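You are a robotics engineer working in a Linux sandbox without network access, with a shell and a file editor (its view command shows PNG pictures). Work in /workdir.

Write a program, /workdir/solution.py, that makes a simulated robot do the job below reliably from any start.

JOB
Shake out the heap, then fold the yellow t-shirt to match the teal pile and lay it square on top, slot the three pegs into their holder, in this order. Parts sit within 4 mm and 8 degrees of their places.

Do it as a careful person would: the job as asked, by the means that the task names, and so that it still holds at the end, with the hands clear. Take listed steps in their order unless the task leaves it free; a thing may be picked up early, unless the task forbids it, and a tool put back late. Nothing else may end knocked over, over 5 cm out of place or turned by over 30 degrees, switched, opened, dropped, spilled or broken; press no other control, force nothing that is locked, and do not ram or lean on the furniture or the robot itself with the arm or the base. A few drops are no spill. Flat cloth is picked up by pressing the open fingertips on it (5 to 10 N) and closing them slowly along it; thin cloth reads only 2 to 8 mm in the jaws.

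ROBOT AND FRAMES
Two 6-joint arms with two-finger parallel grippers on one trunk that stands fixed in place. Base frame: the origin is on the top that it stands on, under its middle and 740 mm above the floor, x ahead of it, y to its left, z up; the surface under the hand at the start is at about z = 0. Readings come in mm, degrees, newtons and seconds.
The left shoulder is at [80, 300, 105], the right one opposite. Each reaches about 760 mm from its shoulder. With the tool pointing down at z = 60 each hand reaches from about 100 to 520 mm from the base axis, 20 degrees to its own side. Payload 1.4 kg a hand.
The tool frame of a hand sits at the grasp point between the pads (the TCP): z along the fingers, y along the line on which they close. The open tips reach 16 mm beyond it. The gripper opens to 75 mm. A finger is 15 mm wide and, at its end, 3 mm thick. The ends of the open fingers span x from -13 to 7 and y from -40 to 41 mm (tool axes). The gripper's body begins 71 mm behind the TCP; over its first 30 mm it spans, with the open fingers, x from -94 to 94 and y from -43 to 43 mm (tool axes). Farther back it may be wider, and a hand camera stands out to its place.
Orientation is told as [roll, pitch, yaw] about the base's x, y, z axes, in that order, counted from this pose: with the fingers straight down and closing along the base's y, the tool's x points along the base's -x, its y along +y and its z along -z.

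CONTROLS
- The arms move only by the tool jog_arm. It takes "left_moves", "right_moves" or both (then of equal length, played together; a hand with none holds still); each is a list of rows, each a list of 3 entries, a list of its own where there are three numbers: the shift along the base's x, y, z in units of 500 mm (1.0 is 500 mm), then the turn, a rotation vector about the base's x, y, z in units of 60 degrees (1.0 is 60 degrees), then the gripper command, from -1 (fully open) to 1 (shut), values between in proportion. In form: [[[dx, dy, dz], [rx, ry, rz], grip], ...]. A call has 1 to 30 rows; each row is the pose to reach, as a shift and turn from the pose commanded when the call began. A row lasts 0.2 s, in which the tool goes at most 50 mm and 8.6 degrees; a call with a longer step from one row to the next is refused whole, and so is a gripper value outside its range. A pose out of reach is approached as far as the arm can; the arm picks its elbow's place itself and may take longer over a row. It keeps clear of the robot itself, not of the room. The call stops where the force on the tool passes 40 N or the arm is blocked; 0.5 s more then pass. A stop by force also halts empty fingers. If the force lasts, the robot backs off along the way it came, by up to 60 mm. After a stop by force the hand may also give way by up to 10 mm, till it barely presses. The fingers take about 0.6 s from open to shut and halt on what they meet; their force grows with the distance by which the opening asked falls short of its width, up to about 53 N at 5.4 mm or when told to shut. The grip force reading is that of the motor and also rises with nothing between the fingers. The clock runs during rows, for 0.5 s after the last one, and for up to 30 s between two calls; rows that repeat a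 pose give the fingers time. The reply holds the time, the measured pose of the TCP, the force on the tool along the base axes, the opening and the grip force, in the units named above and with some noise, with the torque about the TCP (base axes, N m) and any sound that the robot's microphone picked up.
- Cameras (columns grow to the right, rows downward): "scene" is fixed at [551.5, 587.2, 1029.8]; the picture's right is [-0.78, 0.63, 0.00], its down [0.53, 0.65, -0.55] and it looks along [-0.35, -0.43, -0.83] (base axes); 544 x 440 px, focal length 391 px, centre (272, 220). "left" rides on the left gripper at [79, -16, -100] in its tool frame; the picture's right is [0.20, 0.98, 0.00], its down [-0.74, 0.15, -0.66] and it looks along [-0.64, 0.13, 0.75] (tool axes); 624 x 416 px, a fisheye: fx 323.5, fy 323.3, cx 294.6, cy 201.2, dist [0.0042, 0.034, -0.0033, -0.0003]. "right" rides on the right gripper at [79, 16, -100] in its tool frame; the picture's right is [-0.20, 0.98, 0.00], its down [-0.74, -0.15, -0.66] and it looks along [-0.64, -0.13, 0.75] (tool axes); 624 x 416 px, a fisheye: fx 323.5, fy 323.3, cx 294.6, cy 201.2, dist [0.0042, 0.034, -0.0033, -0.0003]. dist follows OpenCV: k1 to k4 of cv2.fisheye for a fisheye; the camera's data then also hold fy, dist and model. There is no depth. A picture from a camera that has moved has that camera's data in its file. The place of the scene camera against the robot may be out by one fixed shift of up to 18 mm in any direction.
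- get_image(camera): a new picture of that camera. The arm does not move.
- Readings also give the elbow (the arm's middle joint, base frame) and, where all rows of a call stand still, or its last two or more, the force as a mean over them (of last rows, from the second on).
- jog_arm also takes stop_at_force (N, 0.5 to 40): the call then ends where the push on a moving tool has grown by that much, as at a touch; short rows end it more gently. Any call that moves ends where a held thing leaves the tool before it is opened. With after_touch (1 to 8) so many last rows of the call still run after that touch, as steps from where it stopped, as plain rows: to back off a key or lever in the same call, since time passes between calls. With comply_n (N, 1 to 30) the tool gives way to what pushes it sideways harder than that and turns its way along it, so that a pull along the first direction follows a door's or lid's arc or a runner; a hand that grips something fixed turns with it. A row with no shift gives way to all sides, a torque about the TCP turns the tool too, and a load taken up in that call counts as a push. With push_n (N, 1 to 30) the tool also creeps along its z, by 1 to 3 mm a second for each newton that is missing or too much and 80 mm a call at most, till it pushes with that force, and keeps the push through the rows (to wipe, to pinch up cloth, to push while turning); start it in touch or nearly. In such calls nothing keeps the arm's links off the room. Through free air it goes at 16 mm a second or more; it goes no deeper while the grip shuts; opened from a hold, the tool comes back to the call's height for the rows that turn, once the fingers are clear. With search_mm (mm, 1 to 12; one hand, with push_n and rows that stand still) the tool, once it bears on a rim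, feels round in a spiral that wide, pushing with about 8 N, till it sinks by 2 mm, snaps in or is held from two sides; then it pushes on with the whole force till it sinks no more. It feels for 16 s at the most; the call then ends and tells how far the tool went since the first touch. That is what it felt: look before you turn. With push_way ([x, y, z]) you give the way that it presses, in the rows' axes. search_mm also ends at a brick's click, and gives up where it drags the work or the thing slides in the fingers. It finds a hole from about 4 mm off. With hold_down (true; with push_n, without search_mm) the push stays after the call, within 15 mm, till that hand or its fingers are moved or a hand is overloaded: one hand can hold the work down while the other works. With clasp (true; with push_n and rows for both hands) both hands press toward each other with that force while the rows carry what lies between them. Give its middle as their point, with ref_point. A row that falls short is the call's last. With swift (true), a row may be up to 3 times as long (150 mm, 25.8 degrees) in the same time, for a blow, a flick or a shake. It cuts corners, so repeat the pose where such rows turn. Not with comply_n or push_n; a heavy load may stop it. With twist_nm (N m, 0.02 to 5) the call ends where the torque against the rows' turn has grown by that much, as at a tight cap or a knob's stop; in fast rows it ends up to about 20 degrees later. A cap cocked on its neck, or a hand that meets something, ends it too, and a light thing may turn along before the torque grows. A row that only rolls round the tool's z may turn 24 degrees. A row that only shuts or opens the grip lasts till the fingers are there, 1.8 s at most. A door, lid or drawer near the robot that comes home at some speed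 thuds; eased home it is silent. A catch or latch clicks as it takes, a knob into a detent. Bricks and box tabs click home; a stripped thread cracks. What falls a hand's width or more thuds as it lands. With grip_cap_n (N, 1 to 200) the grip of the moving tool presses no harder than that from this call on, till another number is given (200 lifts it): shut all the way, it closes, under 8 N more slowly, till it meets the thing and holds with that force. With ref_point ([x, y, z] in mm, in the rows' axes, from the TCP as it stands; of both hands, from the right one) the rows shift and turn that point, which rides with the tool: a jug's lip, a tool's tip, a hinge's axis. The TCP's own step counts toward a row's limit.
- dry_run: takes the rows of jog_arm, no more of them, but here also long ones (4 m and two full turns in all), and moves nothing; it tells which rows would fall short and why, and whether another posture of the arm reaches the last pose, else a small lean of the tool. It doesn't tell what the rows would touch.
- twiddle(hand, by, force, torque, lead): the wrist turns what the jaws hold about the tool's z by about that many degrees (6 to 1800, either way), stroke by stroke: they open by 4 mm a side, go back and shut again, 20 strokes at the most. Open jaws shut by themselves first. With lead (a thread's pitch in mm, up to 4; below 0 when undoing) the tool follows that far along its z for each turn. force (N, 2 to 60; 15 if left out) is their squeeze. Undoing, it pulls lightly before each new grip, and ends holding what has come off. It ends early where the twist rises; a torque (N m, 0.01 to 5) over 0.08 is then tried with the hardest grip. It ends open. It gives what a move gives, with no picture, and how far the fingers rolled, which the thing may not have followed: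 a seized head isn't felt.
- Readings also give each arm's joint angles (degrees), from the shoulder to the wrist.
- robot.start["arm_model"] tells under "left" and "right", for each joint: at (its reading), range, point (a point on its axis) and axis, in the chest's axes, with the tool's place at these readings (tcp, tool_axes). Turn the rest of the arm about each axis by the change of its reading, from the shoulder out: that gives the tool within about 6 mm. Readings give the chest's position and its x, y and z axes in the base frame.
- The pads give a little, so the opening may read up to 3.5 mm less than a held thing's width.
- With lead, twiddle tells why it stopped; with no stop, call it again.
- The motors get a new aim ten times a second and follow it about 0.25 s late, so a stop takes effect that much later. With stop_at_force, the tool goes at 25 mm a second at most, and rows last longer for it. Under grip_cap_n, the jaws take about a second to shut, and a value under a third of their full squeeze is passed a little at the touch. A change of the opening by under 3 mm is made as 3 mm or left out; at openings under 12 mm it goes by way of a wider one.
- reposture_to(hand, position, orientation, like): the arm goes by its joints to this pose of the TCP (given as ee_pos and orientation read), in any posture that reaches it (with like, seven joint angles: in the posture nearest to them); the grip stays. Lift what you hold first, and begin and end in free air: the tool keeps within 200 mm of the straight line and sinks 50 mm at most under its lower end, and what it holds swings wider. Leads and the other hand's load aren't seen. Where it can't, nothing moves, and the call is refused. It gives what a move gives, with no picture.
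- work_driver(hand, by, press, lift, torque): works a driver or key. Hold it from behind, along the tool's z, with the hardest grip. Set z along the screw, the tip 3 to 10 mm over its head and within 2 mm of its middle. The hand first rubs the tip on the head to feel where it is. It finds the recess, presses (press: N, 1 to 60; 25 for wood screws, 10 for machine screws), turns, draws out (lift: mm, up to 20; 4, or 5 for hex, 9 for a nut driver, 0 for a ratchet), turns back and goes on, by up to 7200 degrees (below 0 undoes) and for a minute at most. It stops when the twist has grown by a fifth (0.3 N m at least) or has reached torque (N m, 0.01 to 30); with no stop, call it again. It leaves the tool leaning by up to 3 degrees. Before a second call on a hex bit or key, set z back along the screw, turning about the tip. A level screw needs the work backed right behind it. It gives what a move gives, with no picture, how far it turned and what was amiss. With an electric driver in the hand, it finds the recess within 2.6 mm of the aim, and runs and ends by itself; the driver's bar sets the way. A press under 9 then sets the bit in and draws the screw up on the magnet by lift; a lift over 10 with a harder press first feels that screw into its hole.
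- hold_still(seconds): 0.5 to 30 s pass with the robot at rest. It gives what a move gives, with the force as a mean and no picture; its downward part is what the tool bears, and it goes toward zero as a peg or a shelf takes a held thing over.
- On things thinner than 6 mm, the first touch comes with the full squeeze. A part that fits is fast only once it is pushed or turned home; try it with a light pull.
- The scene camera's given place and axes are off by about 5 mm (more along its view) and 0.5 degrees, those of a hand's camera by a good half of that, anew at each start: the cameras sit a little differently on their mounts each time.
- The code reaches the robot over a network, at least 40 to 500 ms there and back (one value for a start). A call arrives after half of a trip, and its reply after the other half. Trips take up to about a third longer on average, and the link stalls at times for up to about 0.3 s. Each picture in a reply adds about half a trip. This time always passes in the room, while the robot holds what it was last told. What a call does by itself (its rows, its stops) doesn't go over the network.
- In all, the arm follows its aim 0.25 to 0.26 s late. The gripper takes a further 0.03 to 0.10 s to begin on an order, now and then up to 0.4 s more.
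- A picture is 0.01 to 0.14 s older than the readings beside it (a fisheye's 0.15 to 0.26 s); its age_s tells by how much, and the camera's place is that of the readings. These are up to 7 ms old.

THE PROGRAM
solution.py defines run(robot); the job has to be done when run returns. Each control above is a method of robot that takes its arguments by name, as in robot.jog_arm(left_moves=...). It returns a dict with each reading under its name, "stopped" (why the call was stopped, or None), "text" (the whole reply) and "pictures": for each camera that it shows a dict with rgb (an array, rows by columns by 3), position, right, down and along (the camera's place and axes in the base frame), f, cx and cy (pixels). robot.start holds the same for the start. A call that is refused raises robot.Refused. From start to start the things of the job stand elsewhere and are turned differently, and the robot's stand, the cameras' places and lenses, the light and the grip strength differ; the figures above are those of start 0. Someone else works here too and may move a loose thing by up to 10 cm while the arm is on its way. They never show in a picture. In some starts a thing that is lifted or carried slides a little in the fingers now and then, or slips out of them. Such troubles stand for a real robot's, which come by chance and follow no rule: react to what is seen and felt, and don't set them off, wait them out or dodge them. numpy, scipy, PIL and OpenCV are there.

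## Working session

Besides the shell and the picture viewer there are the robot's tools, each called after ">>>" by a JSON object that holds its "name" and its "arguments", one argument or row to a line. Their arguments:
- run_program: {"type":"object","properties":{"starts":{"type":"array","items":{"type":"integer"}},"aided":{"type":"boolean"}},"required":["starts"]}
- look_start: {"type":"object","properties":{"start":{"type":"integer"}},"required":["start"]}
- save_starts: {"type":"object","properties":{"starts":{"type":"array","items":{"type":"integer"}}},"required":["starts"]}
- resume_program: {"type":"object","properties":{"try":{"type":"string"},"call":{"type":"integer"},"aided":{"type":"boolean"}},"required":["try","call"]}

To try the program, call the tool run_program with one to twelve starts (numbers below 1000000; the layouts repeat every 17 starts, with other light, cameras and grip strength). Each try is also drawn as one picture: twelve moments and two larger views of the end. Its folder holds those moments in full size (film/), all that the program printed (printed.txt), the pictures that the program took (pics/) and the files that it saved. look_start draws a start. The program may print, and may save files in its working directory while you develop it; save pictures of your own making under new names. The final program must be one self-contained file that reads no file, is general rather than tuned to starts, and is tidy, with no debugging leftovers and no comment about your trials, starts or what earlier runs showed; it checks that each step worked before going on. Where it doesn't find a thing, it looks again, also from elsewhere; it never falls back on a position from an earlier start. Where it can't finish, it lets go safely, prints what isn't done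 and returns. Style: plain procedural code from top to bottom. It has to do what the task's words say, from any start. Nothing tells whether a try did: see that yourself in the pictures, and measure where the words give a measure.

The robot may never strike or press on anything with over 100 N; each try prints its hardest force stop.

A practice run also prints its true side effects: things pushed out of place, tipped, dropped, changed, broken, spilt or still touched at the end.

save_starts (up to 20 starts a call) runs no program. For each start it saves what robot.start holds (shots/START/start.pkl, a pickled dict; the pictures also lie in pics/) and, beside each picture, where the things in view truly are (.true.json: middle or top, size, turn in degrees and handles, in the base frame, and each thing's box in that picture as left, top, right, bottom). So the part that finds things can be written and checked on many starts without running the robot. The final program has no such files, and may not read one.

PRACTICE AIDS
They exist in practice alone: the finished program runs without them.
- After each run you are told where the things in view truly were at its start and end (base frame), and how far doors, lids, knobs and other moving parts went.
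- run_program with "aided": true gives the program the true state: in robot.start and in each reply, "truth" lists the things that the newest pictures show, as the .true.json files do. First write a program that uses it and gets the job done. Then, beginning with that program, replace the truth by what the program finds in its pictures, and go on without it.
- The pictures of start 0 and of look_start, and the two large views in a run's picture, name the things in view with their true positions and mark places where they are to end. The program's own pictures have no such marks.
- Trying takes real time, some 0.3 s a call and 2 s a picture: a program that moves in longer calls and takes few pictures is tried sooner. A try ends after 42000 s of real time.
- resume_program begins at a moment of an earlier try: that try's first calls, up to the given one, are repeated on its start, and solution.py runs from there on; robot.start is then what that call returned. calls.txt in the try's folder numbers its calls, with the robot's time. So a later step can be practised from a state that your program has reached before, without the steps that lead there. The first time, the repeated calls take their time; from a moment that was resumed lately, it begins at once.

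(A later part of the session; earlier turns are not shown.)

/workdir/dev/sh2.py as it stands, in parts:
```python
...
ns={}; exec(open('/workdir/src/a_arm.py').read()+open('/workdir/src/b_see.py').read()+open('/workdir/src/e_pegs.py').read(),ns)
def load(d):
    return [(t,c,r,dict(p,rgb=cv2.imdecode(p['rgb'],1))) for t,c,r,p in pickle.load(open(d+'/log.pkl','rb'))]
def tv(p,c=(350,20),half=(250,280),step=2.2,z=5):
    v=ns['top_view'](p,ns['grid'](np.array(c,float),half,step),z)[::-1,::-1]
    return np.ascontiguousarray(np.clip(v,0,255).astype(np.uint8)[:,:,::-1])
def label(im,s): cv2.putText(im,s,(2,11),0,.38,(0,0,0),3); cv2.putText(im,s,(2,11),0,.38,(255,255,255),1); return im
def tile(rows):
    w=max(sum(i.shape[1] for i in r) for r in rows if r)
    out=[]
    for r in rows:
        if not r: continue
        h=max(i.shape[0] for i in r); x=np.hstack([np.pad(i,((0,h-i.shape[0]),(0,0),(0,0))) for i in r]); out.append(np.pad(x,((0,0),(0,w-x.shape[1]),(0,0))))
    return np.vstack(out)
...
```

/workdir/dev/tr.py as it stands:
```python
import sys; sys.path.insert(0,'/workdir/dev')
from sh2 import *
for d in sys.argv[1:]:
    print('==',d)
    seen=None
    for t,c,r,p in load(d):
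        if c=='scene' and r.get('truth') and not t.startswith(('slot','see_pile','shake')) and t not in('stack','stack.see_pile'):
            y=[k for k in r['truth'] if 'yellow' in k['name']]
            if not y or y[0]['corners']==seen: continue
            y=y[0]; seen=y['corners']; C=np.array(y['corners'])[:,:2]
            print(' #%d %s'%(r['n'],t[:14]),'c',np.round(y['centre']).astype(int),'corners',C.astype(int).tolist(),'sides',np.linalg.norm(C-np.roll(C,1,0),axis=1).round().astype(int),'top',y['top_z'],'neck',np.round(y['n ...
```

View /tmp/a.jpg

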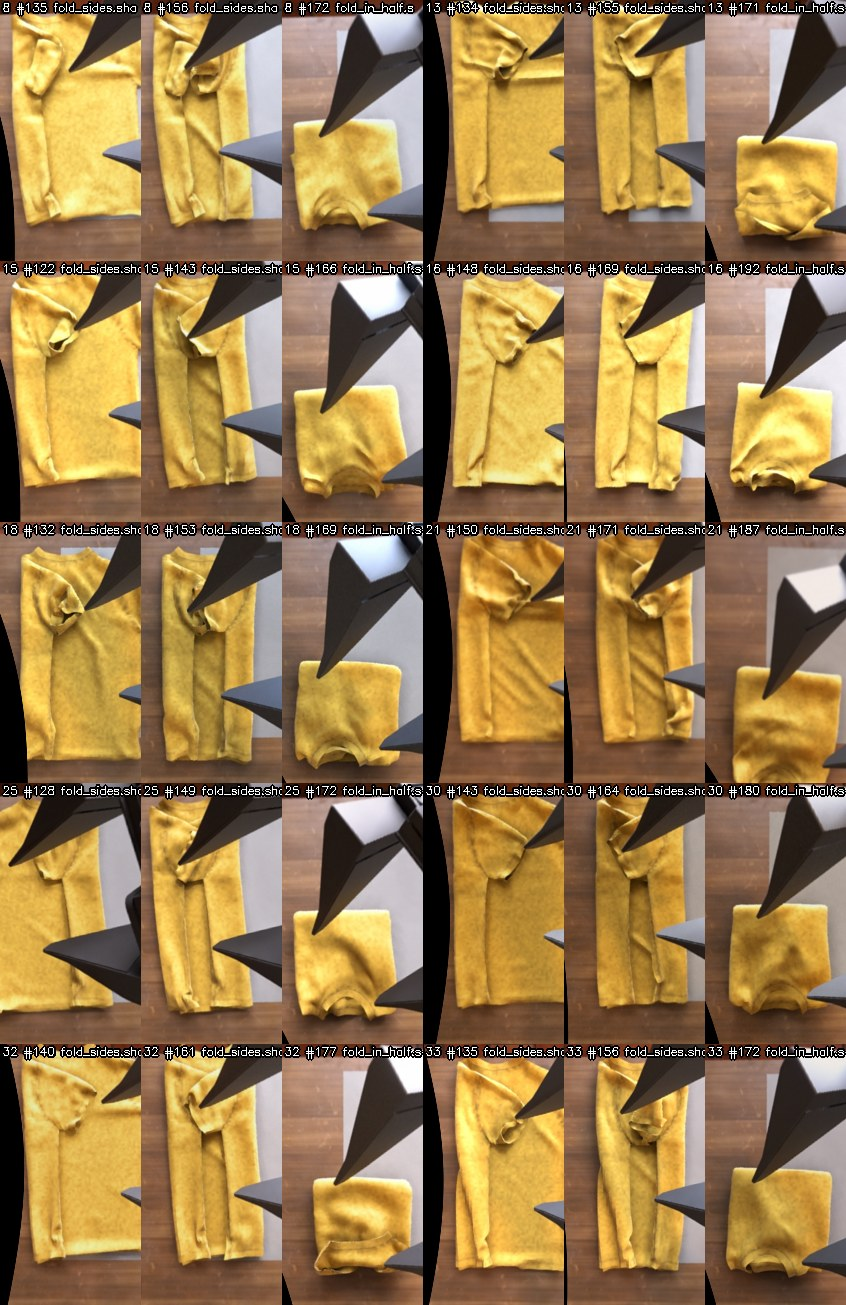

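```bash
cd /workdir; cat > dev/stk.py <<'E'
# stk.py out runs... : packet on table (hand), final (scene), final (hand), with the true pile outline
import sys; sys.path.insert(0,'/workdir/dev')
from sh2 import *
rows=[]
for d in sys.argv[2:]:
    L=load(d); row=[]
    T=[e for e in L if e[1]=='scene' and e[2].get('truth')]
    pile=[k for k in T[0][2]['truth'] if 'teal' in k['name'] and k['centre'][2]>30][0] if T else None
    for pat,z in (('fold_in_half.sharpened',20),('see_stack_scene',66),('see_stack.sharpened',66)):
        E=[e for e in L if re.search(pat,e[0]+'_'+e[1])]
        if not E: continue
        t,c,r,p=E[-1]; y=[k for k in r['truth'] if 'yellow' in k['name']][0]
        ctr=np.array(y['centre'][:2] if z<30 else pile['centre'][:2],float); st=1.35
        im=tv(p,ctr,(165,165),st,z)
        px=lambda P:np.int32(np.round((165-(np.array(P)[...,:2]-ctr))/st))[...,::-1].copy()
        if z>30:
            u=ns['heading'](pile['yaw']-90); v=ns['left_of'](u)
            cv2.polylines(im,[px([ctr+u*a*114.5+v*b*94.5 for a,b in((1,1),(1,-1),(-1,-1),(-1,1))])],True,(255,0,0),1)
        if c!='scene': cv2.polylines(im,[px(y['corners'])],True,(0,0,255),1)
        row.append(label(im,'%s #%d top %s'%(d.split('start')[-1],r['n'],y['top_z'])))
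    rows.append(row)
rows=[sum(rows[i:i+2],[]) for i in range(0,len(rows),2)]
cv2.imwrite(sys.argv[1],tile(rows),[1,90])
E
R=$(for s in 8 13 15 16 18 21 25 30 32 33; do echo runs/023_start$s; done); python dev/stk.py /tmp/a.jpg $R; python dev/tr.py $R | grep -E "==|half|see_stack" | cut -c1-200
```

```text
== runs/023_start8
 #169 fold_in_half.s c [267   6  15] corners [[358, 105], [161, 94], [167, -88], [365, -84]] sides [189 197 182 198] top 42.0 neck [162  28   7] {}
 #203 see_stack c [ 213 -557   51] corners [[159, -459], [82, -537], [168, -656], [343, -563]] sides [211 110 147 198] top 104.0 neck [ 185 -569   12] {}
== runs/023_start13
 #168 fold_in_half.s c [226 -15  14] corners [[327, 79], [143, 72], [151, -109], [322, -107]] sides [186 184 181 171] top 37.0 neck [220   2  30] {}
 #201 see_stack c [ 259 -494   65] corners [[183, -379], [200, -588], [365, -593], [367, -413]] sides [187 210 165 180] top 95.0 neck [ 238 -433   51] {}
== runs/023_start15
 #163 fold_in_half.s c [246   2  15] corners [[338, 109], [149, 90], [153, -95], [351, -80]] sides [189 190 185 199] top 41.0 neck [139   0   2] {}
 #196 see_stack c [ 298 -503   65] corners [[395, -402], [204, -396], [211, -615], [401, -585]] sides [183 191 219 192] top 90.0 neck [ 185 -505   51] {}
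== runs/023_start16
 #189 fold_in_half.s c [253 -13  14] corners [[155, 86], [154, -100], [341, -109], [357, 68]] sides [203 186 187 178] top 38.0 neck [166   7  16] {}
 #222 see_stack c [ 269 -464   62] corners [[356, -363], [165, -372], [181, -571], [384, -527]] sides [166 191 200 208] top 87.0 neck [ 173 -476   62] {}
== runs/023_start18
 #166 fold_in_half.s c [219   8  15] corners [[318, 100], [124, 106], [125, -87], [310, -89]] sides [189 194 193 185] top 35.0 neck [128  22  14] {}
 #199 see_stack c [ 267 -507   64] corners [[357, -400], [165, -408], [184, -613], [371, -583]] sides [184 192 206 189] top 89.0 neck [ 165 -495   51] {}
== runs/023_start21
 #184 fold_in_half.s c [198 -24  12] corners [[86, 73], [67, -100], [297, -129], [307, 67]] sides [221 174 232 196] top 34.0 neck [70  0  2] {}
 #218 see_stack c [ 361 -438   47] corners [[342, -321], [189, -533], [383, -575], [487, -417]] sides [174 261 198 189] top 81.0 neck [ 322 -409   52] {}
== runs/023_start25
 #169 fold_in_half.s c [254  10  16] corners [[342, 110], [154, 94], [154, -80], [350, -73]] sides [183 189 174 196] top 42.0 neck [146  18  10] {}
 #202 see_stack c [ 289 -486   65] corners [[378, -386], [183, -382], [205, -586], [393, -555]] sides [170 195 205 191] top 93.0 neck [ 180 -482   52] {}
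== runs/023_start30
 #177 fold_in_half.s c [263  -7  14] corners [[357, 86], [173, 93], [161, -94], [358, -97]] sides [183 184 187 197] top 38.0 neck [155   0   6] {}
 #210 see_stack c [ 271 -508   62] corners [[358, -410], [192, -389], [187, -613], [375, -586]] sides [177 167 224 190] top 87.0 neck [ 171 -495   51] {}
== runs/023_start32
 #174 fold_in_half.s c [232 -20  16] corners [[325, 76], [149, 67], [162, -112], [327, -102]] sides [178 176 179 165] top 54.0 neck [208 -13  35] {}
 #206 see_stack c [ 269 -503   65] corners [[368, -410], [171, -398], [187, -610], [372, -583]] sides [173 197 213 187] top 97.0 neck [ 191 -482   51] {}
== runs/023_start33
 #169 fold_in_half.s c [255  -9  16] corners [[156, 86], [152, -87], [345, -105], [352, 81]] sides [196 173 194 186] top 40.0 neck [153  22  17] {}
 #202 see_stack c [ 268 -463   62] corners [[351, -358], [159, -365], [199, -581], [380, -534]] sides [178 192 220 187] top 87.0 neck [ 159 -453   55] {}Traceback (most recent call last):
  File "/workdir/dev/stk.py", line 8, in <module>
    pile=[k for k in T[0][2]['truth'] if 'teal' in k['name'] and k['centre'][2]>30][0] if T else None
         ~~~~~~~~~~~~~~~~~~~~~~~~~~~~~~~~~~~~~~~~~~~~~~~~~~~~~~~~~~~~~~~~~~~~~~~~~~^^^
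IndexError: list index out of range
```

View /tmp/a.jpg

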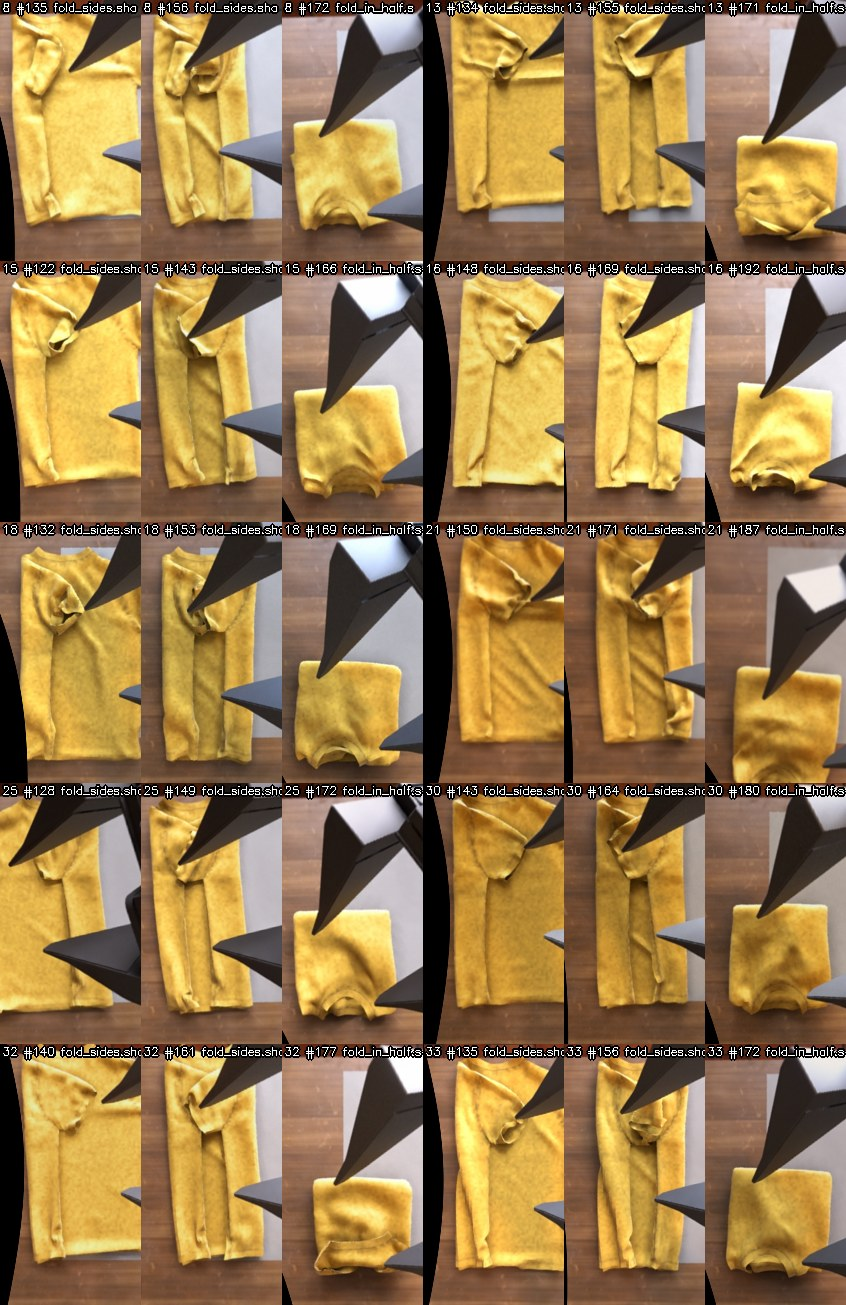

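```bash
cd /workdir; python - <<'E'
p='dev/stk.py'; s=open(p).read()
s=s.replace("""    pile=[k for k in T[0][2]['truth'] if 'teal' in k['name'] and k['centre'][2]>30][0] if T else None""","""    P=[k for e in L for k in (e[2].get('truth') or []) if 'teal' in k['name'] and k['centre'][2]>30]
    pile=P[-1]""")
open(p,'w').write(s)
E
R=$(for s in 8 13 15 16 18 21 25 30 32 33; do echo runs/023_start$s; done); python dev/stk.py /tmp/b.jpg $R; python - <<'E'
import sys; sys.path.insert(0,'/workdir/dev')
from sh2 import *
L=load('/workdir/runs/023_start25')
for k in L[-1][2]['truth']: print(k)
E
```

```text
{'name': 'yellow t-shirt', 'centre': [289.0, -486.0, 65.0], 'corners': [[378.0, -386.0, 60.0], [183.0, -382.0, 57.0], [205.0, -586.0, 79.0], [393.0, -555.0, 63.0]], 'top_z': 93.0, 'own_corners': [[206.0, -561.0, 68.0], [191.0, -439.0, 62.0], [244.0, -478.0, 55.0], [284.0, -520.0, 77.0]], 'lies_open': 0.29, 'neck': [180.0, -482.0, 52.0]}
{'name': 'peg holder', 'centre': [497.0, -396.0, 8.0], 'size': [100.0, 96.0, 16.0], 'yaw': 86.0, 'tilt': 0, 'foot_top_z': [0.0, 16.0]}
{'name': 'red peg', 'centre': [497.0, -587.0, 17.0], 'size': [13.0, 76.0, 17.0], 'yaw': 90.0, 'tilt': 0, 'foot_top_z': [8.0, 25.0]}
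{'name': 'red peg', 'centre': [497.0, -540.0, 17.0], 'size': [13.0, 76.0, 17.0], 'yaw': 90.0, 'tilt': 0, 'foot_top_z': [8.0, 25.0]}
{'name': 'red peg', 'centre': [497.0, -493.0, 17.0], 'size': [13.0, 76.0, 17.0], 'yaw': 90.0, 'tilt': 0, 'foot_top_z': [8.0, 25.0]}
{'name': 'folded teal t-shirt', 'centre': [284.0, -476.0, 39.0], 'size': [189.0, 229.0, 21.0], 'yaw': 95.0, 'tilt': 0, 'foot_top_z': [29.0, 50.0]}
{'name': 'folded teal t-shirt', 'centre': [283.0, -482.0, 18.0], 'size': [189.0, 229.0, 21.0], 'yaw': 92.0, 'tilt': 0, 'foot_top_z': [6.0, 30.0]}
{'name': 'laundry board', 'centre': [287.0, -479.0, 4.0], 'size': [220.0, 270.0, 8.0], 'yaw': 93.0, 'tilt': 0, 'foot_top_z': [0.0, 8.0]}
{'name': 'checked napkin', 'centre': [223.0, -722.0, 25.0], 'corners': [[222.0, -648.0, 3.0], [148.0, -725.0, 39.0], [192.0, -816.0, 8.0], [313.0, -754.0, 2.0]], 'top_z': 78.0, 'own_corners': [[254.0, -725.0, 1.0], [195.0, -649.0, 5.0], [148.0, -725.0, 39.0], [313.0, -754.0, 2.0]], 'lies_open': 0.2}
{'name': 'clothes peg board', 'centre': [497.0, -540.0, 4.0], 'size': [150.0, 100.0, 8.0], 'yaw': 90.0, 'tilt': 0, 'foot_top_z': [0.0, 8.0]}
```

View /tmp/b.jpg

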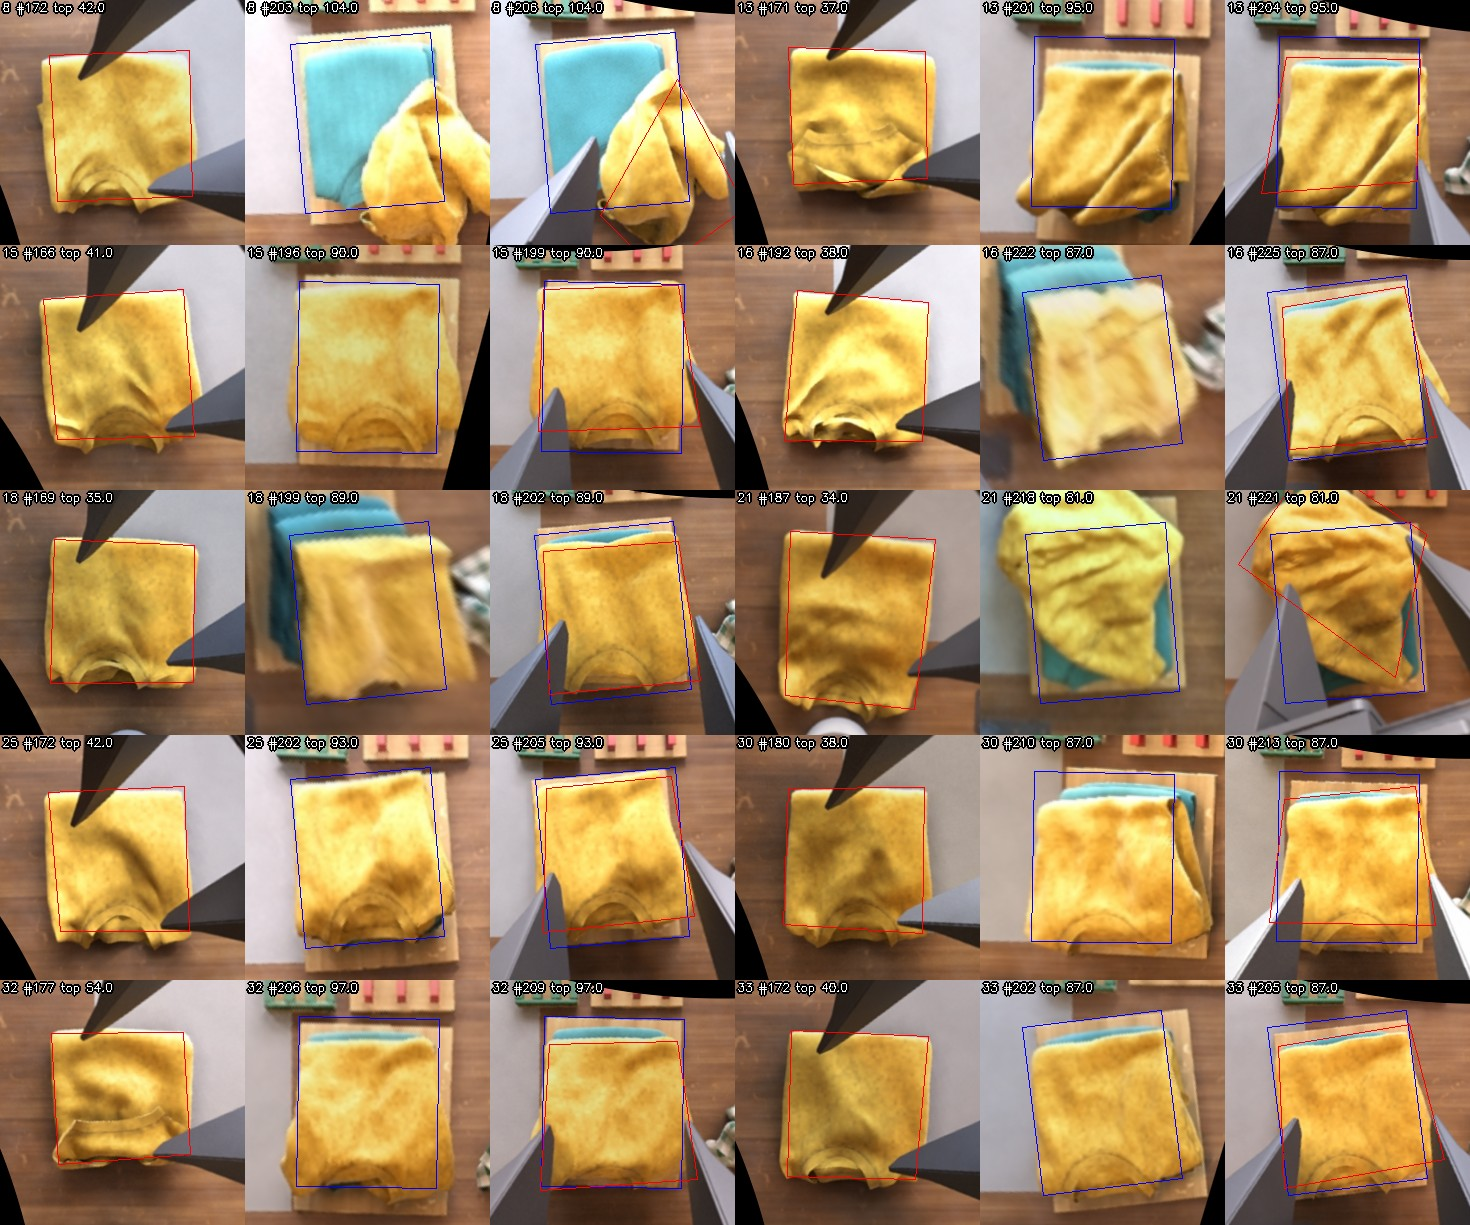

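```bash
cd /workdir; cat dev/mont.py; python - <<'E'
import sys,glob; sys.path.insert(0,'/workdir/dev')
from sh2 import *
rows=[]
for s in (15,18,25,30,33,8):
    L=load('/workdir/runs/023_start%d'%s); row=[]
    for t,c,r,p in L:
        if t in('stack',) :
            im=p['rgb'][:,:,::-1]
            if c=='scene':
                q=(ns_p:=np.array([260,-480,130.])); u,v=ns['project'](p,q); u,v=int(u),int(v); im=np.pad(im,((80,80),(80,80),(0,0)))[v+10:v+150,u+10:u+150]; im=cv2.resize(im,(250,250),interpolation=cv2.INTER_CUBIC)
            else: im=cv2.resize(im,(375,250),interpolation=cv2.INTER_AREA)
            row.append(label(np.ascontiguousarray(im),'%d #%d %s'%(s,r['n'],c)))
    rows.append(row)
cv2.imwrite('/tmp/c.jpg',tile(rows),[1,88])
E
```

```text
import sys,glob,os
from PIL import Image,ImageDraw
# usage: mont.py out cols scale file-or-glob...
out,cols,sc=sys.argv[1],int(sys.argv[2]),float(sys.argv[3])
F=[f for g in sys.argv[4:] for f in sorted(glob.glob(g))]
I=[Image.open(f).convert('RGB') for f in F]
w=int(max(i.width for i in I)*sc); h=int(max(i.height for i in I)*sc)
im=Image.new('RGB',(w*cols,h*((len(I)+cols-1)//cols)))
for k,(f,i) in enumerate(zip(F,I)):
    i=i.resize((int(i.width*sc),int(i.height*sc)),Image.LANCZOS)
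    d=ImageDraw.Draw(i); t='/'.join(f.replace('/pics','').split('/')[-2:])[:-4]; d.rectangle((0,0,6*len(t)+4,11),fill=0); d.text((2,0),t,fill=(255,255,255))
    im.paste(i,((k%cols)*w,(k//cols)*h))
im.save(out); print(len(F),im.size)
```

View /tmp/c.jpg

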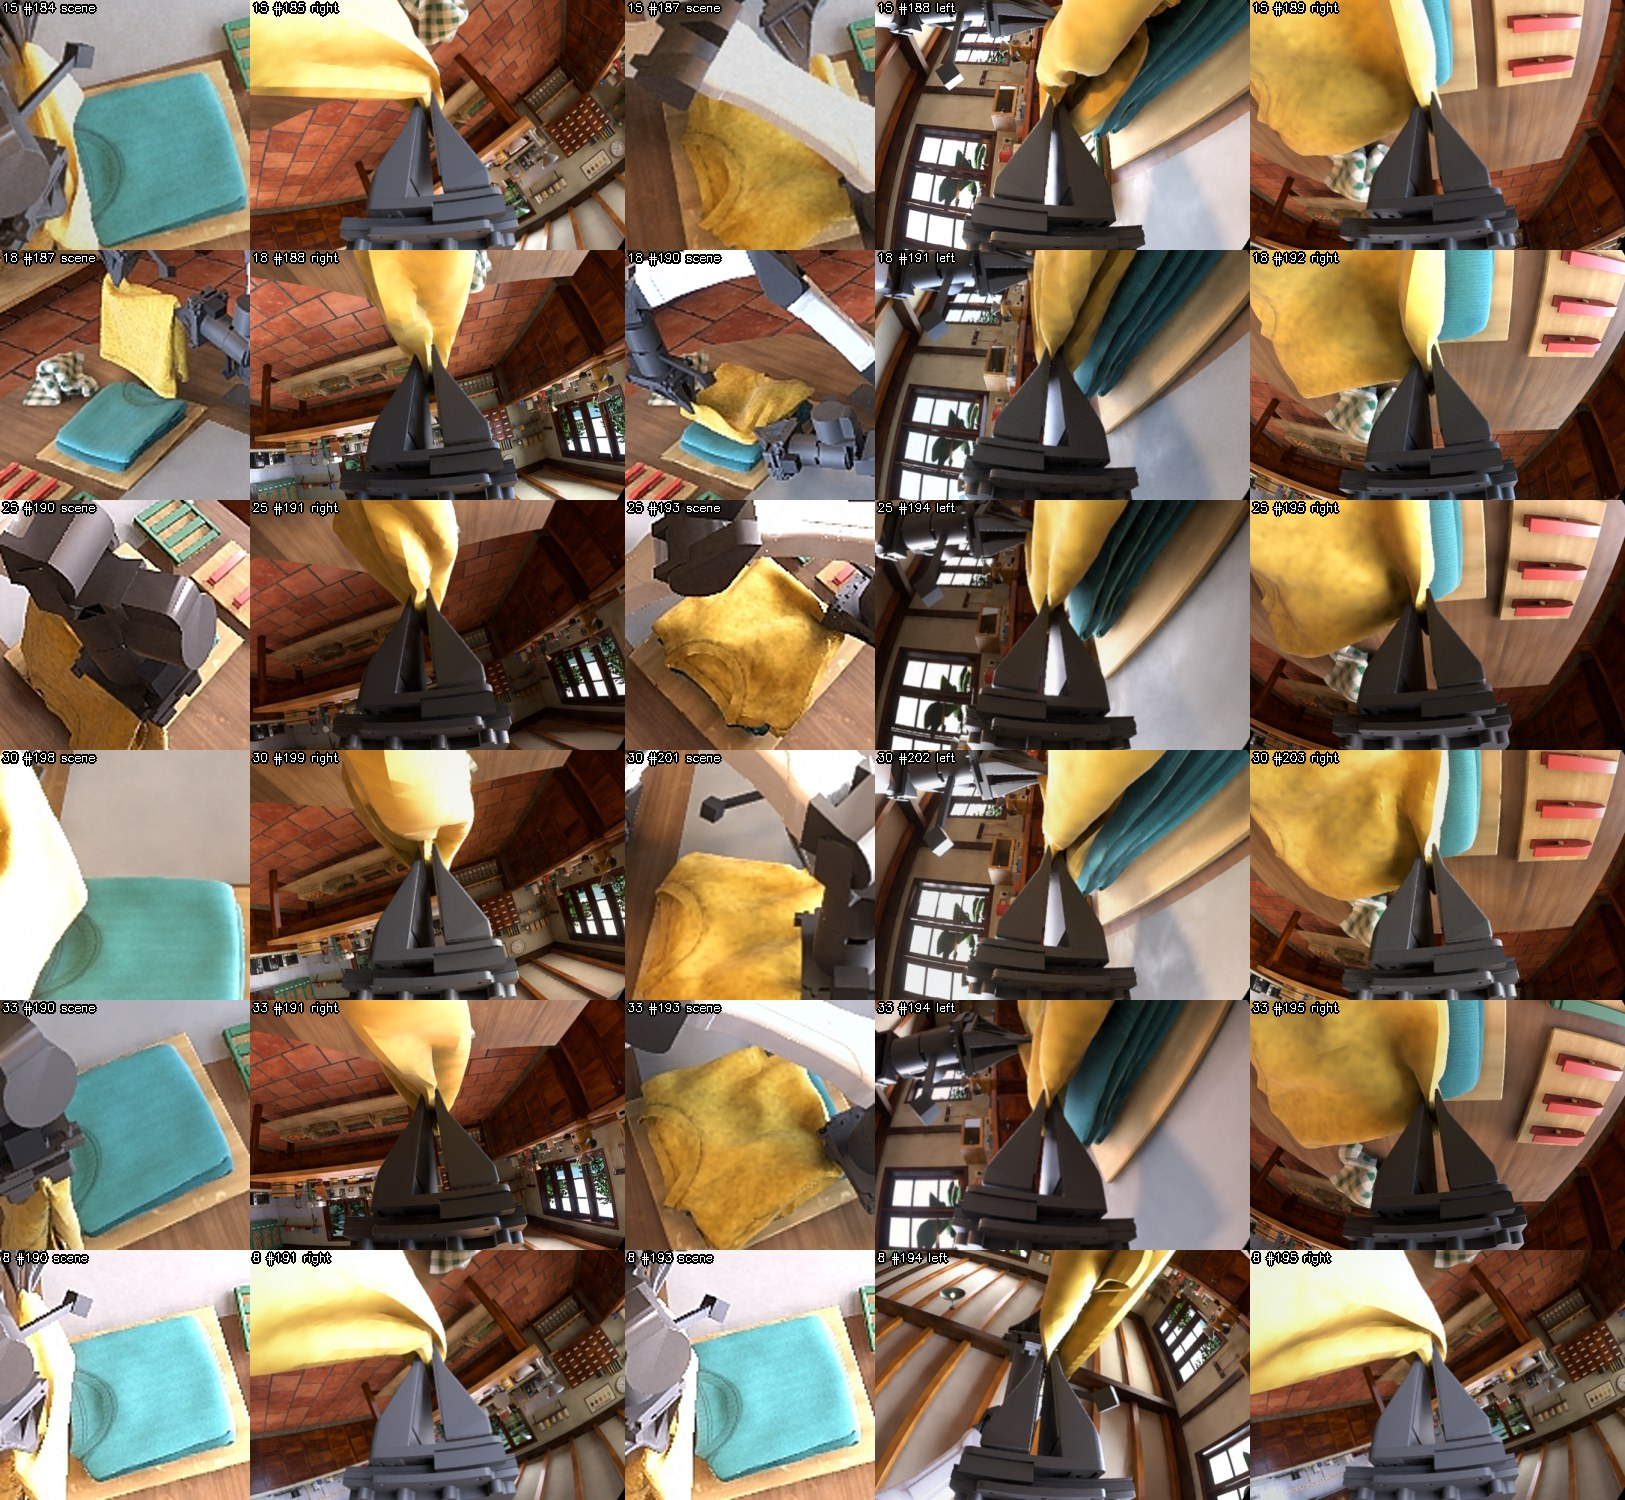

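```bash
cd /workdir; for s in 8 15 25; do echo == $s; sed -n '/stack.take/,$p' runs/023_start$s/log.txt | grep -v TRUTH | cut -c1-260 | head -60 | grep -A2 -E "stack.carry|stack.let_go|^  stack"; done; sed -n 186,196p runs/023_start8/calls.txt | cut -c1-300
```

```text
== 8
  stack {'left': (array([320.,  79.]), array([ 355., -399.])), 'right': (array([333., -52.]), array([ 378., -532.]))} span 131.0 hang 181
#188 stack.carry.go t 248.0 wall 4821  
    left [ 190.  -373.2  249.1] err [49. 53. -6.] [-168.2, -81.3, 80.1] F [-1.6, 5.5, -1.7] w 3.2
    right [ 204.6 -512.1  243. ] err [41. 47. -8.] [17.0, -26.0, -90.6] F [0.3, 1.3, -0.3] w 6.1
#189 stack.carry.go t 250.2 wall 4904  
    left [ 146.1 -425.5  246.2] err [ 5.  1. -9.] [-160.5, -74.9, 65.7] F [-0.4, -0.1, 0.2] w 3.2
    right [ 158.7 -561.1  241.5] err [ -4.  -2. -10.] [22.1, -31.5, -133.1] F [1.1, 1.0, 1.7] w 6.1
#192 stack.carry.go t 251.8 wall 4972  ['left hand out of reach, approached as far as the arm can: row 3 (row 3: the arm would meet the other arm; short by 3.0 mm and 1.0 degrees)']
    left [ 142.2 -426.3  239.3] err [-213.  -27.  168.] [-152.8, -76.8, 54.4] F [-0.7, 4.3, -2.8] w 3.2
    right [ 162.8 -560.8  234.7] err [-215.  -29.  168.] [19.6, -35.7, -133.3] F [1.4, 0.1, 1.9] w 6.1
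#197 stack.let_go.go t 254.3 wall 5096  
    left [ 147.9 -379.6  301. ] err [-0.  0.  1.] [-151.4, -72.7, 44.4] F [1.6, -3.0, -0.2] w 21.2
#198 stack.carry.go t 257.4 wall 5232  ['right hand out of reach, approached as far as the arm can: row 12 (row 12: the arm would meet the other arm; short by 15.0 mm and 3.0 degrees)']
    right [ 292.7 -545.4  131.9] err [-85. -14.  65.] [26.2, -26.3, -121.2] F [-1.0, -1.0, 0.2] w 6.1
#200 stack.let_go.go t 258.9 wall 5291  ['right hand out of reach, approached as far as the arm can: row 4 (row 4: the arm would meet the other arm; short by 15.0 mm and 6.0 degrees)']
    right [ 296.4 -547.1  136.8] err [-43.  -4. -59.] [27.1, -25.9, -121.2] F [-1.3, 1.8, -1.2] w 24.1
  fly [-32, -20, -20, -12, -12]
== 15
  stack {'left': (array([307.,  81.]), array([ 367., -421.])), 'right': (array([328., -56.]), array([ 380., -562.]))} span 138.0 hang 190
#182 stack.carry.go t 261.5 wall 4952  
    left [ 205.1 -365.   254.6] err [ 43.  56. -10.] [166.0, -84.8, 109.5] F [-1.6, 5.7, -0.7] w 3.0
    right [ 211.7 -517.6  249.4] err [ 36.  45. -11.] [19.0, -20.3, -99.0] F [-0.7, 3.5, -1.9] w 5.9
#183 stack.carry.go t 263.4 wall 5024  
    left [ 167.2 -415.3  251.5] err [  5.   6. -13.] [-173.1, -79.8, 82.9] F [-1.0, 4.4, -1.1] w 3.0
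    right [ 171.  -562.3  249.7] err [ -4.   0. -10.] [24.3, -23.7, -129.0] F [0.3, 0.0, 2.0] w 5.9
#186 stack.carry.go t 268.5 wall 5260  
    left [ 362.9 -420.1   79.5] err [-5. -1.  8.] [-90.2, -5.4, 22.4] F [-1.2, 3.1, 0.8] w 3.0
    right [ 382.  -565.8   69.8] err [ 1. -5.  3.] [-2.7, -2.7, -90.4] F [-3.9, 4.1, -1.0] w 5.9
#191 stack.let_go.go t 271.4 wall 5429  
    left [ 350.  -375.2  142.8] err [ 4.  1. -6.] [-90.0, -4.7, 22.7] F [2.0, -3.7, -0.2] w 21.0
#193 stack.let_go.go t 273.9 wall 5539  
    right [ 426.4 -566.4  128.6] err [-2. -3. -2.] [6.7, -9.2, -93.4] F [4.1, -2.8, 1.0] w 23.9
  fly [-40, -28, -28, -20, -20]
== 25
  stack {'left': (array([312.,  78.]), array([ 359., -400.])), 'right': (array([320., -40.]), array([ 377., -521.]))} span 118.0 hang 186
#188 stack.carry.go t 259.7 wall 4778  
    left [ 200.5 -374.6  252.3] err [42. 47. -8.] [-172.5, -80.5, 87.0] F [-1.5, 6.3, -1.4] w 5.1
    right [ 207.2 -499.3  248.5] err [31. 43. -8.] [19.5, -20.9, -93.4] F [0.0, 2.7, -2.2] w 7.8
#189 stack.carry.go t 261.1 wall 4840  
    left [ 166.  -421.3  252. ] err [ 7.  0. -8.] [-152.5, -74.1, 55.1] F [-0.6, 6.2, -0.3] w 5.1
    right [ 172.8 -545.1  248.7] err [-4. -3. -8.] [11.9, -28.8, -91.2] F [0.1, 1.4, 1.5] w 7.8
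#192 stack.carry.go t 265.9 wall 5054  
    left [ 356.2 -401.8   70.5] err [-2. -1. -1.] [-90.5, -1.7, 14.8] F [-4.6, 8.2, 3.0] w 4.8
    right [ 375.5 -525.    69.1] err [-1. -4.  2.] [-7.4, -1.7, -84.4] F [-4.7, 3.0, -0.8] w 7.8
#197 stack.let_go.go t 268.3 wall 5180  
    left [ 345.8 -356.2  139.5] err [1. 0. 0.] [-90.8, -1.4, 14.6] F [3.8, -6.2, -1.2] w 23.0
#199 stack.let_go.go t 270.4 wall 5260  
    right [ 423.8 -524.7  128.6] err [ 2. -1. -2.] [2.4, -10.0, -85.0] F [-3.2, 1.9, -1.9] w 25.8
  fly [-40, -28, -28, -20, -20]
186 241.0 s jog_arm
187 241.0 s get_image
188 248.0 s jog_arm
189 250.2 s jog_arm
190 250.2 s get_image
191 250.3 s get_image
192 251.8 s jog_arm
193 251.8 s get_image
194 251.9 s get_image
195 252.0 s get_image
196 252.1 s get_image
```

```bash
cd /workdir; for s in 1 4; do echo == $s; sed -n '/take_heap/,$p' runs/023_start$s/log.txt | grep -v -E "TRUTH|fly" | cut -c1-200 | head -58; done
```

```text
== 1
#11 shake_out.take_heap.see_heap t 15.6 wall 49  
    left [357.7 166.3 196.6] err [ 3. -4. -1.] [-8.7, 32.0, 83.8] F [1.5, 0.2, 1.1] w 75.1
#12 shake_out.take_heap.see_heap t 16.6 wall 52  
    left [357.7 166.3 196.6] err [0. 0. 0.] [-8.7, 32.0, 83.8] F [1.2, 1.0, 1.6] w 75.1
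#14 shake_out.take_heap.take t 20.7 wall 66  
    left [272.4 271.7  57.2] err [-6. -1. -1.] [-7.4, 6.8, 34.0] F [-1.0, 1.6, 0.6] w 40.9
    right [398.4  74.9  58.5] err [-3. -1. -2.] [7.1, -20.3, 33.0] F [-3.7, -4.7, -2.8] w 40.9
  refine left [273. 274.] guess [0. 0.] shift [-5. -8.] agreed 0.92
    snap 0
  refine right [411.  77.] guess [0. 0.] shift [  5. -18.] agreed 0.95
    snap 0
#17 shake_out.take_heap.take t 23.3 wall 101  
    left [273.2 265.    7.2] err [2. 4. 1.] [-6.5, 9.1, 34.0] F [-0.6, 0.7, 1.9] w 40.9
    right [411.9  64.9  11. ] err [-0. -0.  4.] [6.7, -18.3, 33.0] F [-1.2, 0.2, 1.8] w 40.9
#18 shake_out.take_heap.take t 26.2 wall 232  
    left [2.777e+02 2.480e+02 2.000e-01] err [-7. -0. -5.] [-6.4, 10.7, 33.9] F [-2.4, 3.0, 8.1] w 2.3
    right [ 4.043e+02  8.140e+01 -3.000e-01] err [ 4. -0. -9.] [6.5, -19.3, 33.8] F [-2.3, -4.8, 6.8] w 2.0
#19 shake_out.shake_and_lay.carry t 30.1 wall 389  
    left [386.1 125.  421.8] err [ 6.  0. -8.] [-15.0, -66.3, 7.9] F [-0.7, 0.0, -1.9] w 2.0
    right [ 374.4 -123.5  420.8] err [-6.  1. -9.] [15.1, -63.8, -7.5] F [0.5, 0.3, 2.5] w 1.7
#20 shake_out.shake_and_lay.carry t 31.2 wall 440  
    left [380.9 157.7 434.3] err [ 1. -2.  4.] [-11.5, -65.4, 6.1] F [-1.7, 1.1, -4.6] w 2.0
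    right [ 382.1 -157.8  432.1] err [2. 2. 2.] [12.7, -64.9, -7.5] F [-0.5, -0.9, -3.7] w 1.7
span 315.4987518980268 tension -0.9991773850801217 excess 1.6568030963682077
#21 shake_out.shake_and_lay.carry t 32.5 wall 492  
    left [380.5 192.3 430.8] err [ 0. -0.  1.] [-9.4, -63.8, 4.8] F [0.7, -1.3, 3.7] w 2.0
    right [ 381.5 -194.   430.7] err [ 2. -1.  1.] [9.4, -63.6, -4.5] F [-0.8, 0.0, -3.7] w 1.7
span 386.2446489357937 tension 0.6514855089939141 excess 1.6568030963682077
#22 shake_out.shake_and_lay.carry t 33.6 wall 548  
    left [380.5 217.2 429.3] err [ 1. -1. -1.] [-7.3, -62.6, 3.8] F [0.9, -1.2, 1.3] w 2.0
    right [ 380.4 -218.5  429.5] err [ 0. -0. -0.] [8.8, -62.7, -4.6] F [1.5, 0.5, 2.5] w 1.7
span 435.63125947762234 tension 0.8498814844610744 excess 1.963497825453885
#23 shake_out.shake_and_lay.carry t 34.8 wall 616  
    left [379.8 241.7 429.7] err [-0. -1. -0.] [-4.3, -62.5, 2.1] F [0.3, -1.7, 0.5] w 2.0
    right [ 379.2 -242.2  430.2] err [-1.  1.  0.] [6.1, -62.5, -2.8] F [0.4, 0.6, 3.0] w 1.7
span 483.8535188601234 tension 1.1486023125287856 excess 2.8523681342033456
#24 shake_out.shake_and_lay t 36.4 wall 699 stopped in row 2 (right hand): the held thing left the tool; the commanded pose is now the measured one 
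    left [380.1 239.8 423.3] err [ 0.  4. -7.] [-4.1, -61.6, 1.6] F [0.5, -0.1, -0.1] w 2.0
    right [ 381.4 -238.9  426.3] err [ 1. -3. -4.] [4.1, -62.2, -2.1] F [0.4, 0.4, 1.0] w 0.0
#25 shake_out.shake_and_lay.carry t 38.3 wall 764  
    left [223.  235.4 363.7] err [ 1. -1.  4.] [-18.7, -55.8, 7.6] F [0.5, -0.5, -0.3] w 2.0
    right [ 223.4 -232.6  359.5] err [ 1.  3. -1.] [18.5, -56.0, -5.6] F [0.7, -1.6, 2.3] w 0.0
SETBACK the cloth slipped from the fingers
#26 shake_out.put_down.go t 42.3 wall 910  
    left [400.3 189.3  36.7] err [ 0. -1.  2.] [-0.4, 1.9, 0.1] F [-4.6, -0.2, -0.2] w 2.0
    right [401.8 -71.   37.5] err [ 2. -1.  2.] [-0.5, 0.5, -0.3] F [-1.4, -0.8, 0.7] w 0.0
#27 shake_out.put_down.let_go t 44.5 wall 1028  
    left [400.1 190.7  93.4] err [-0.  1. -3.] [-0.6, 0.8, 0.2] F [1.2, -0.7, -1.4] w 31.9
#28 shake_out.see_shirt.park t 47.9 wall 1076  
    left [-179.6  593.3  146.5] err [ 5.  2. -3.] [-0.2, -13.5, 130.0] F [-3.2, 3.5, 2.9] w 31.9
    right [ 144.2 -535.3  149.1] err [-1. -0. -1.] [-0.3, -13.2, -70.6] F [0.7, 0.5, 0.8] w 0.0
  hem [373. 131.] 60.0 60.7 fit 0.72 width 276.0 length 154.0
#30 shake_out.take_heap.see_heap t 51.7 wall 1087  
    left [385.3 178.3 198.9] err [-10.  -8.   1.] [-9.3, 31.3, 82.8] F [2.0, 0.4, 2.3] w 74.8
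#31 shake_out.take_heap.see_heap t 52.7 wall 1090  
    left [385.2 178.4 198.9] err [-0.  0.  0.] [-9.3, 31.3, 82.8] F [3.3, 0.7, 0.7] w 74.8
#33 shake_out.take_heap.take t 55.7 wall 1123  
    left [465.  131.3  61.1] err [-2.  5.  2.] [3.3, -15.4, 48.3] F [-0.3, -0.2, 0.0] w 40.6
== 4
#11 shake_out.take_heap.see_heap t 11.9 wall 40  
    left [332.5 251.7 198.7] err [2. 2. 1.] [-9.6, 31.7, 103.1] F [1.5, 0.3, 1.0] w 75.0
#12 shake_out.take_heap.see_heap t 12.7 wall 43  
    left [332.2 251.4 198.7] err [-0. -0.  0.] [-9.5, 31.7, 103.1] F [0.4, -0.4, -1.0] w 75.0
#14 shake_out.take_heap.see_heap t 14.1 wall 50  
    left [318.3 173.3 259.6] err [-0. -2.  2.] [-9.4, 33.4, 103.1] F [-0.8, -0.5, -1.5] w 75.0
#15 shake_out.take_heap.see_heap t 15.1 wall 53  
    left [318.4 173.6 259.6] err [ 0.  0. -0.] [-9.4, 33.4, 103.2] F [0.1, -0.4, -1.5] w 75.0
#17 shake_out.take_heap.take t 18.6 wall 66  
    left [271.3 276.6  55.1] err [-0. -1. -4.] [-7.0, 9.0, 32.1] F [-0.2, -0.5, 1.6] w 41.0
    right [384.3  83.3  57.2] err [ 2. -3. -3.] [7.2, -18.5, 31.1] F [-5.0, -4.5, -1.5] w 41.0
  refine left [265. 278.] guess [0. 0.] shift [ 5. -8.] agreed 0.93
    snap 0
  refine right [391.  87.] guess [0. 0.] shift [28.  0.] agreed 0.96
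    snap -2
#20 shake_out.take_heap.take t 20.4 wall 97  
    left [274.  266.    8.1] err [0. 1. 2.] [-6.9, 7.8, 31.0] F [0.4, 0.0, 1.8] w 41.0
    right [417.3  91.2   9.3] err [ 1. -0.  2.] [7.0, -22.0, 30.9] F [3.5, 3.9, 6.5] w 41.0
#21 shake_out.take_heap.take t 23.0 wall 218  
    left [280.6 249.7   0.4] err [-4.  1. -6.] [-6.2, 8.6, 31.1] F [0.6, 3.9, 11.1] w 0.8
    right [411.7 107.5   7.3] err [ 6. -1.  0.] [6.5, -23.3, 31.4] F [-3.5, -5.5, 7.5] w 1.8
#22 shake_out.shake_and_lay.carry t 26.4 wall 347  
    left [383.7 123.3 422.1] err [ 4. -2. -8.] [-15.4, -65.7, 7.9] F [1.9, -0.7, 3.4] w 0.5
    right [ 373.9 -123.3  419.6] err [ -6.   2. -10.] [14.6, -63.8, -6.7] F [1.3, 1.7, 4.4] w 1.6
SETBACK the cloth slipped from the fingers
#23 shake_out.put_down.go t 30.0 wall 451  
    left [400.1 188.2  40.9] err [ 0. -2.  6.] [0.1, 0.8, -0.3] F [1.9, 0.4, 2.2] w 0.5
    right [401.5 -71.1  39.7] err [ 2. -1.  5.] [0.1, -0.8, 0.0] F [-1.3, -0.1, 1.8] w 1.6
#24 shake_out.put_down.let_go t 32.1 wall 525  
    right [402.8 -70.8  95.9] err [ 1.  0. -4.] [2.5, -3.6, -1.1] F [5.3, 3.1, 1.5] w 31.7
#25 shake_out.see_shirt.park t 34.8 wall 636  
    left [148.1 536.6 149. ] err [ 3.  2. -1.] [0.3, -13.4, 70.6] F [-0.2, -0.6, 0.2] w 0.5
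    right [ 143.2 -534.1  147.3] err [-2.  1. -3.] [0.2, -13.4, -70.6] F [1.1, -0.4, -0.4] w 31.7
  hem [342. 500.] -144.0 -144.7 fit 0.9 width 338.0 length 206.0
#27 shake_out.take_heap.take t 37.2 wall 746  
    left [413.6 347.5  58.6] err [-2.  1.  1.] [4.4, -1.1, 47.7] F [-0.8, 0.2, 0.9] w 41.1
  refine left [418. 344.] guess [0. 0.] shift [-45.  42.] agreed 0.84
#29 shake_out.take_heap.take t 39.0 wall 775  
    left [371.4 389.8  54.4] err [ 1.  1. -3.] [5.8, -1.2, 49.1] F [-0.2, -0.6, 2.4] w 41.1
  refine left [418. 344.] guess [-45.  42.] shift [-90.  85.] agreed 0.84
#31 shake_out.take_heap.take t 40.8 wall 783  
    left [322.9 430.7  57.7] err [-2. -1.  1.] [5.5, -1.7, 48.3] F [2.2, 0.4, 1.5] w 41.1
  refine left [418. 344.] guess [-90.  85.] shift [-135.  128.] agreed 0.84
#33 shake_out.take_heap.take t 42.4 wall 790  
    left [279.3 476.4   6.2] err [1. 1. 2.] [5.9, -1.1, 48.8] F [-0.9, -0.3, 1.6] w 41.1
#34 shake_out.take_heap.take t 45.0 wall 799  
    left [263.1 489.5 -12.6] err [ -1.  -0. -17.] [6.2, -1.2, 48.6] F [0.2, -0.4, 1.1] w 0.0
MISS ['left']
#35 shake_out.take_heap.take t 47.1 wall 805  
    left [282.8 471.9  44.9] err [ 0. -0. -3.] [6.0, -1.9, 48.3] F [-0.1, 0.4, -1.9] w 16.0
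#36 shake_out.take_heap.take t 48.2 wall 809  
    left [278.2 477.3  59.1] err [1. 1. 2.] [6.1, -1.5, 48.7] F [3.3, 1.3, 0.4] w 48.0
  refine left [418. 344.] guess [-135.  128.] shift [-170.  172.] agreed 0.82
#38 shake_out.take_heap.take t 50.0 wall 816  
    left [240.3 518.8  60.2] err [-2. -2.  3.] [6.1, -1.8, 48.7] F [-1.0, -1.1, 0.7] w 48.0
  refine left [418. 344.] guess [-170.  172.] shift [-200.  218.] agreed 0.82
#40 shake_out.take_heap.take t 51.8 wall 824  
    left [212.4 566.9  58.4] err [-0.  1.  1.] [6.3, -1.2, 48.2] F [-0.2, 0.5, 1.7] w 48.0
```

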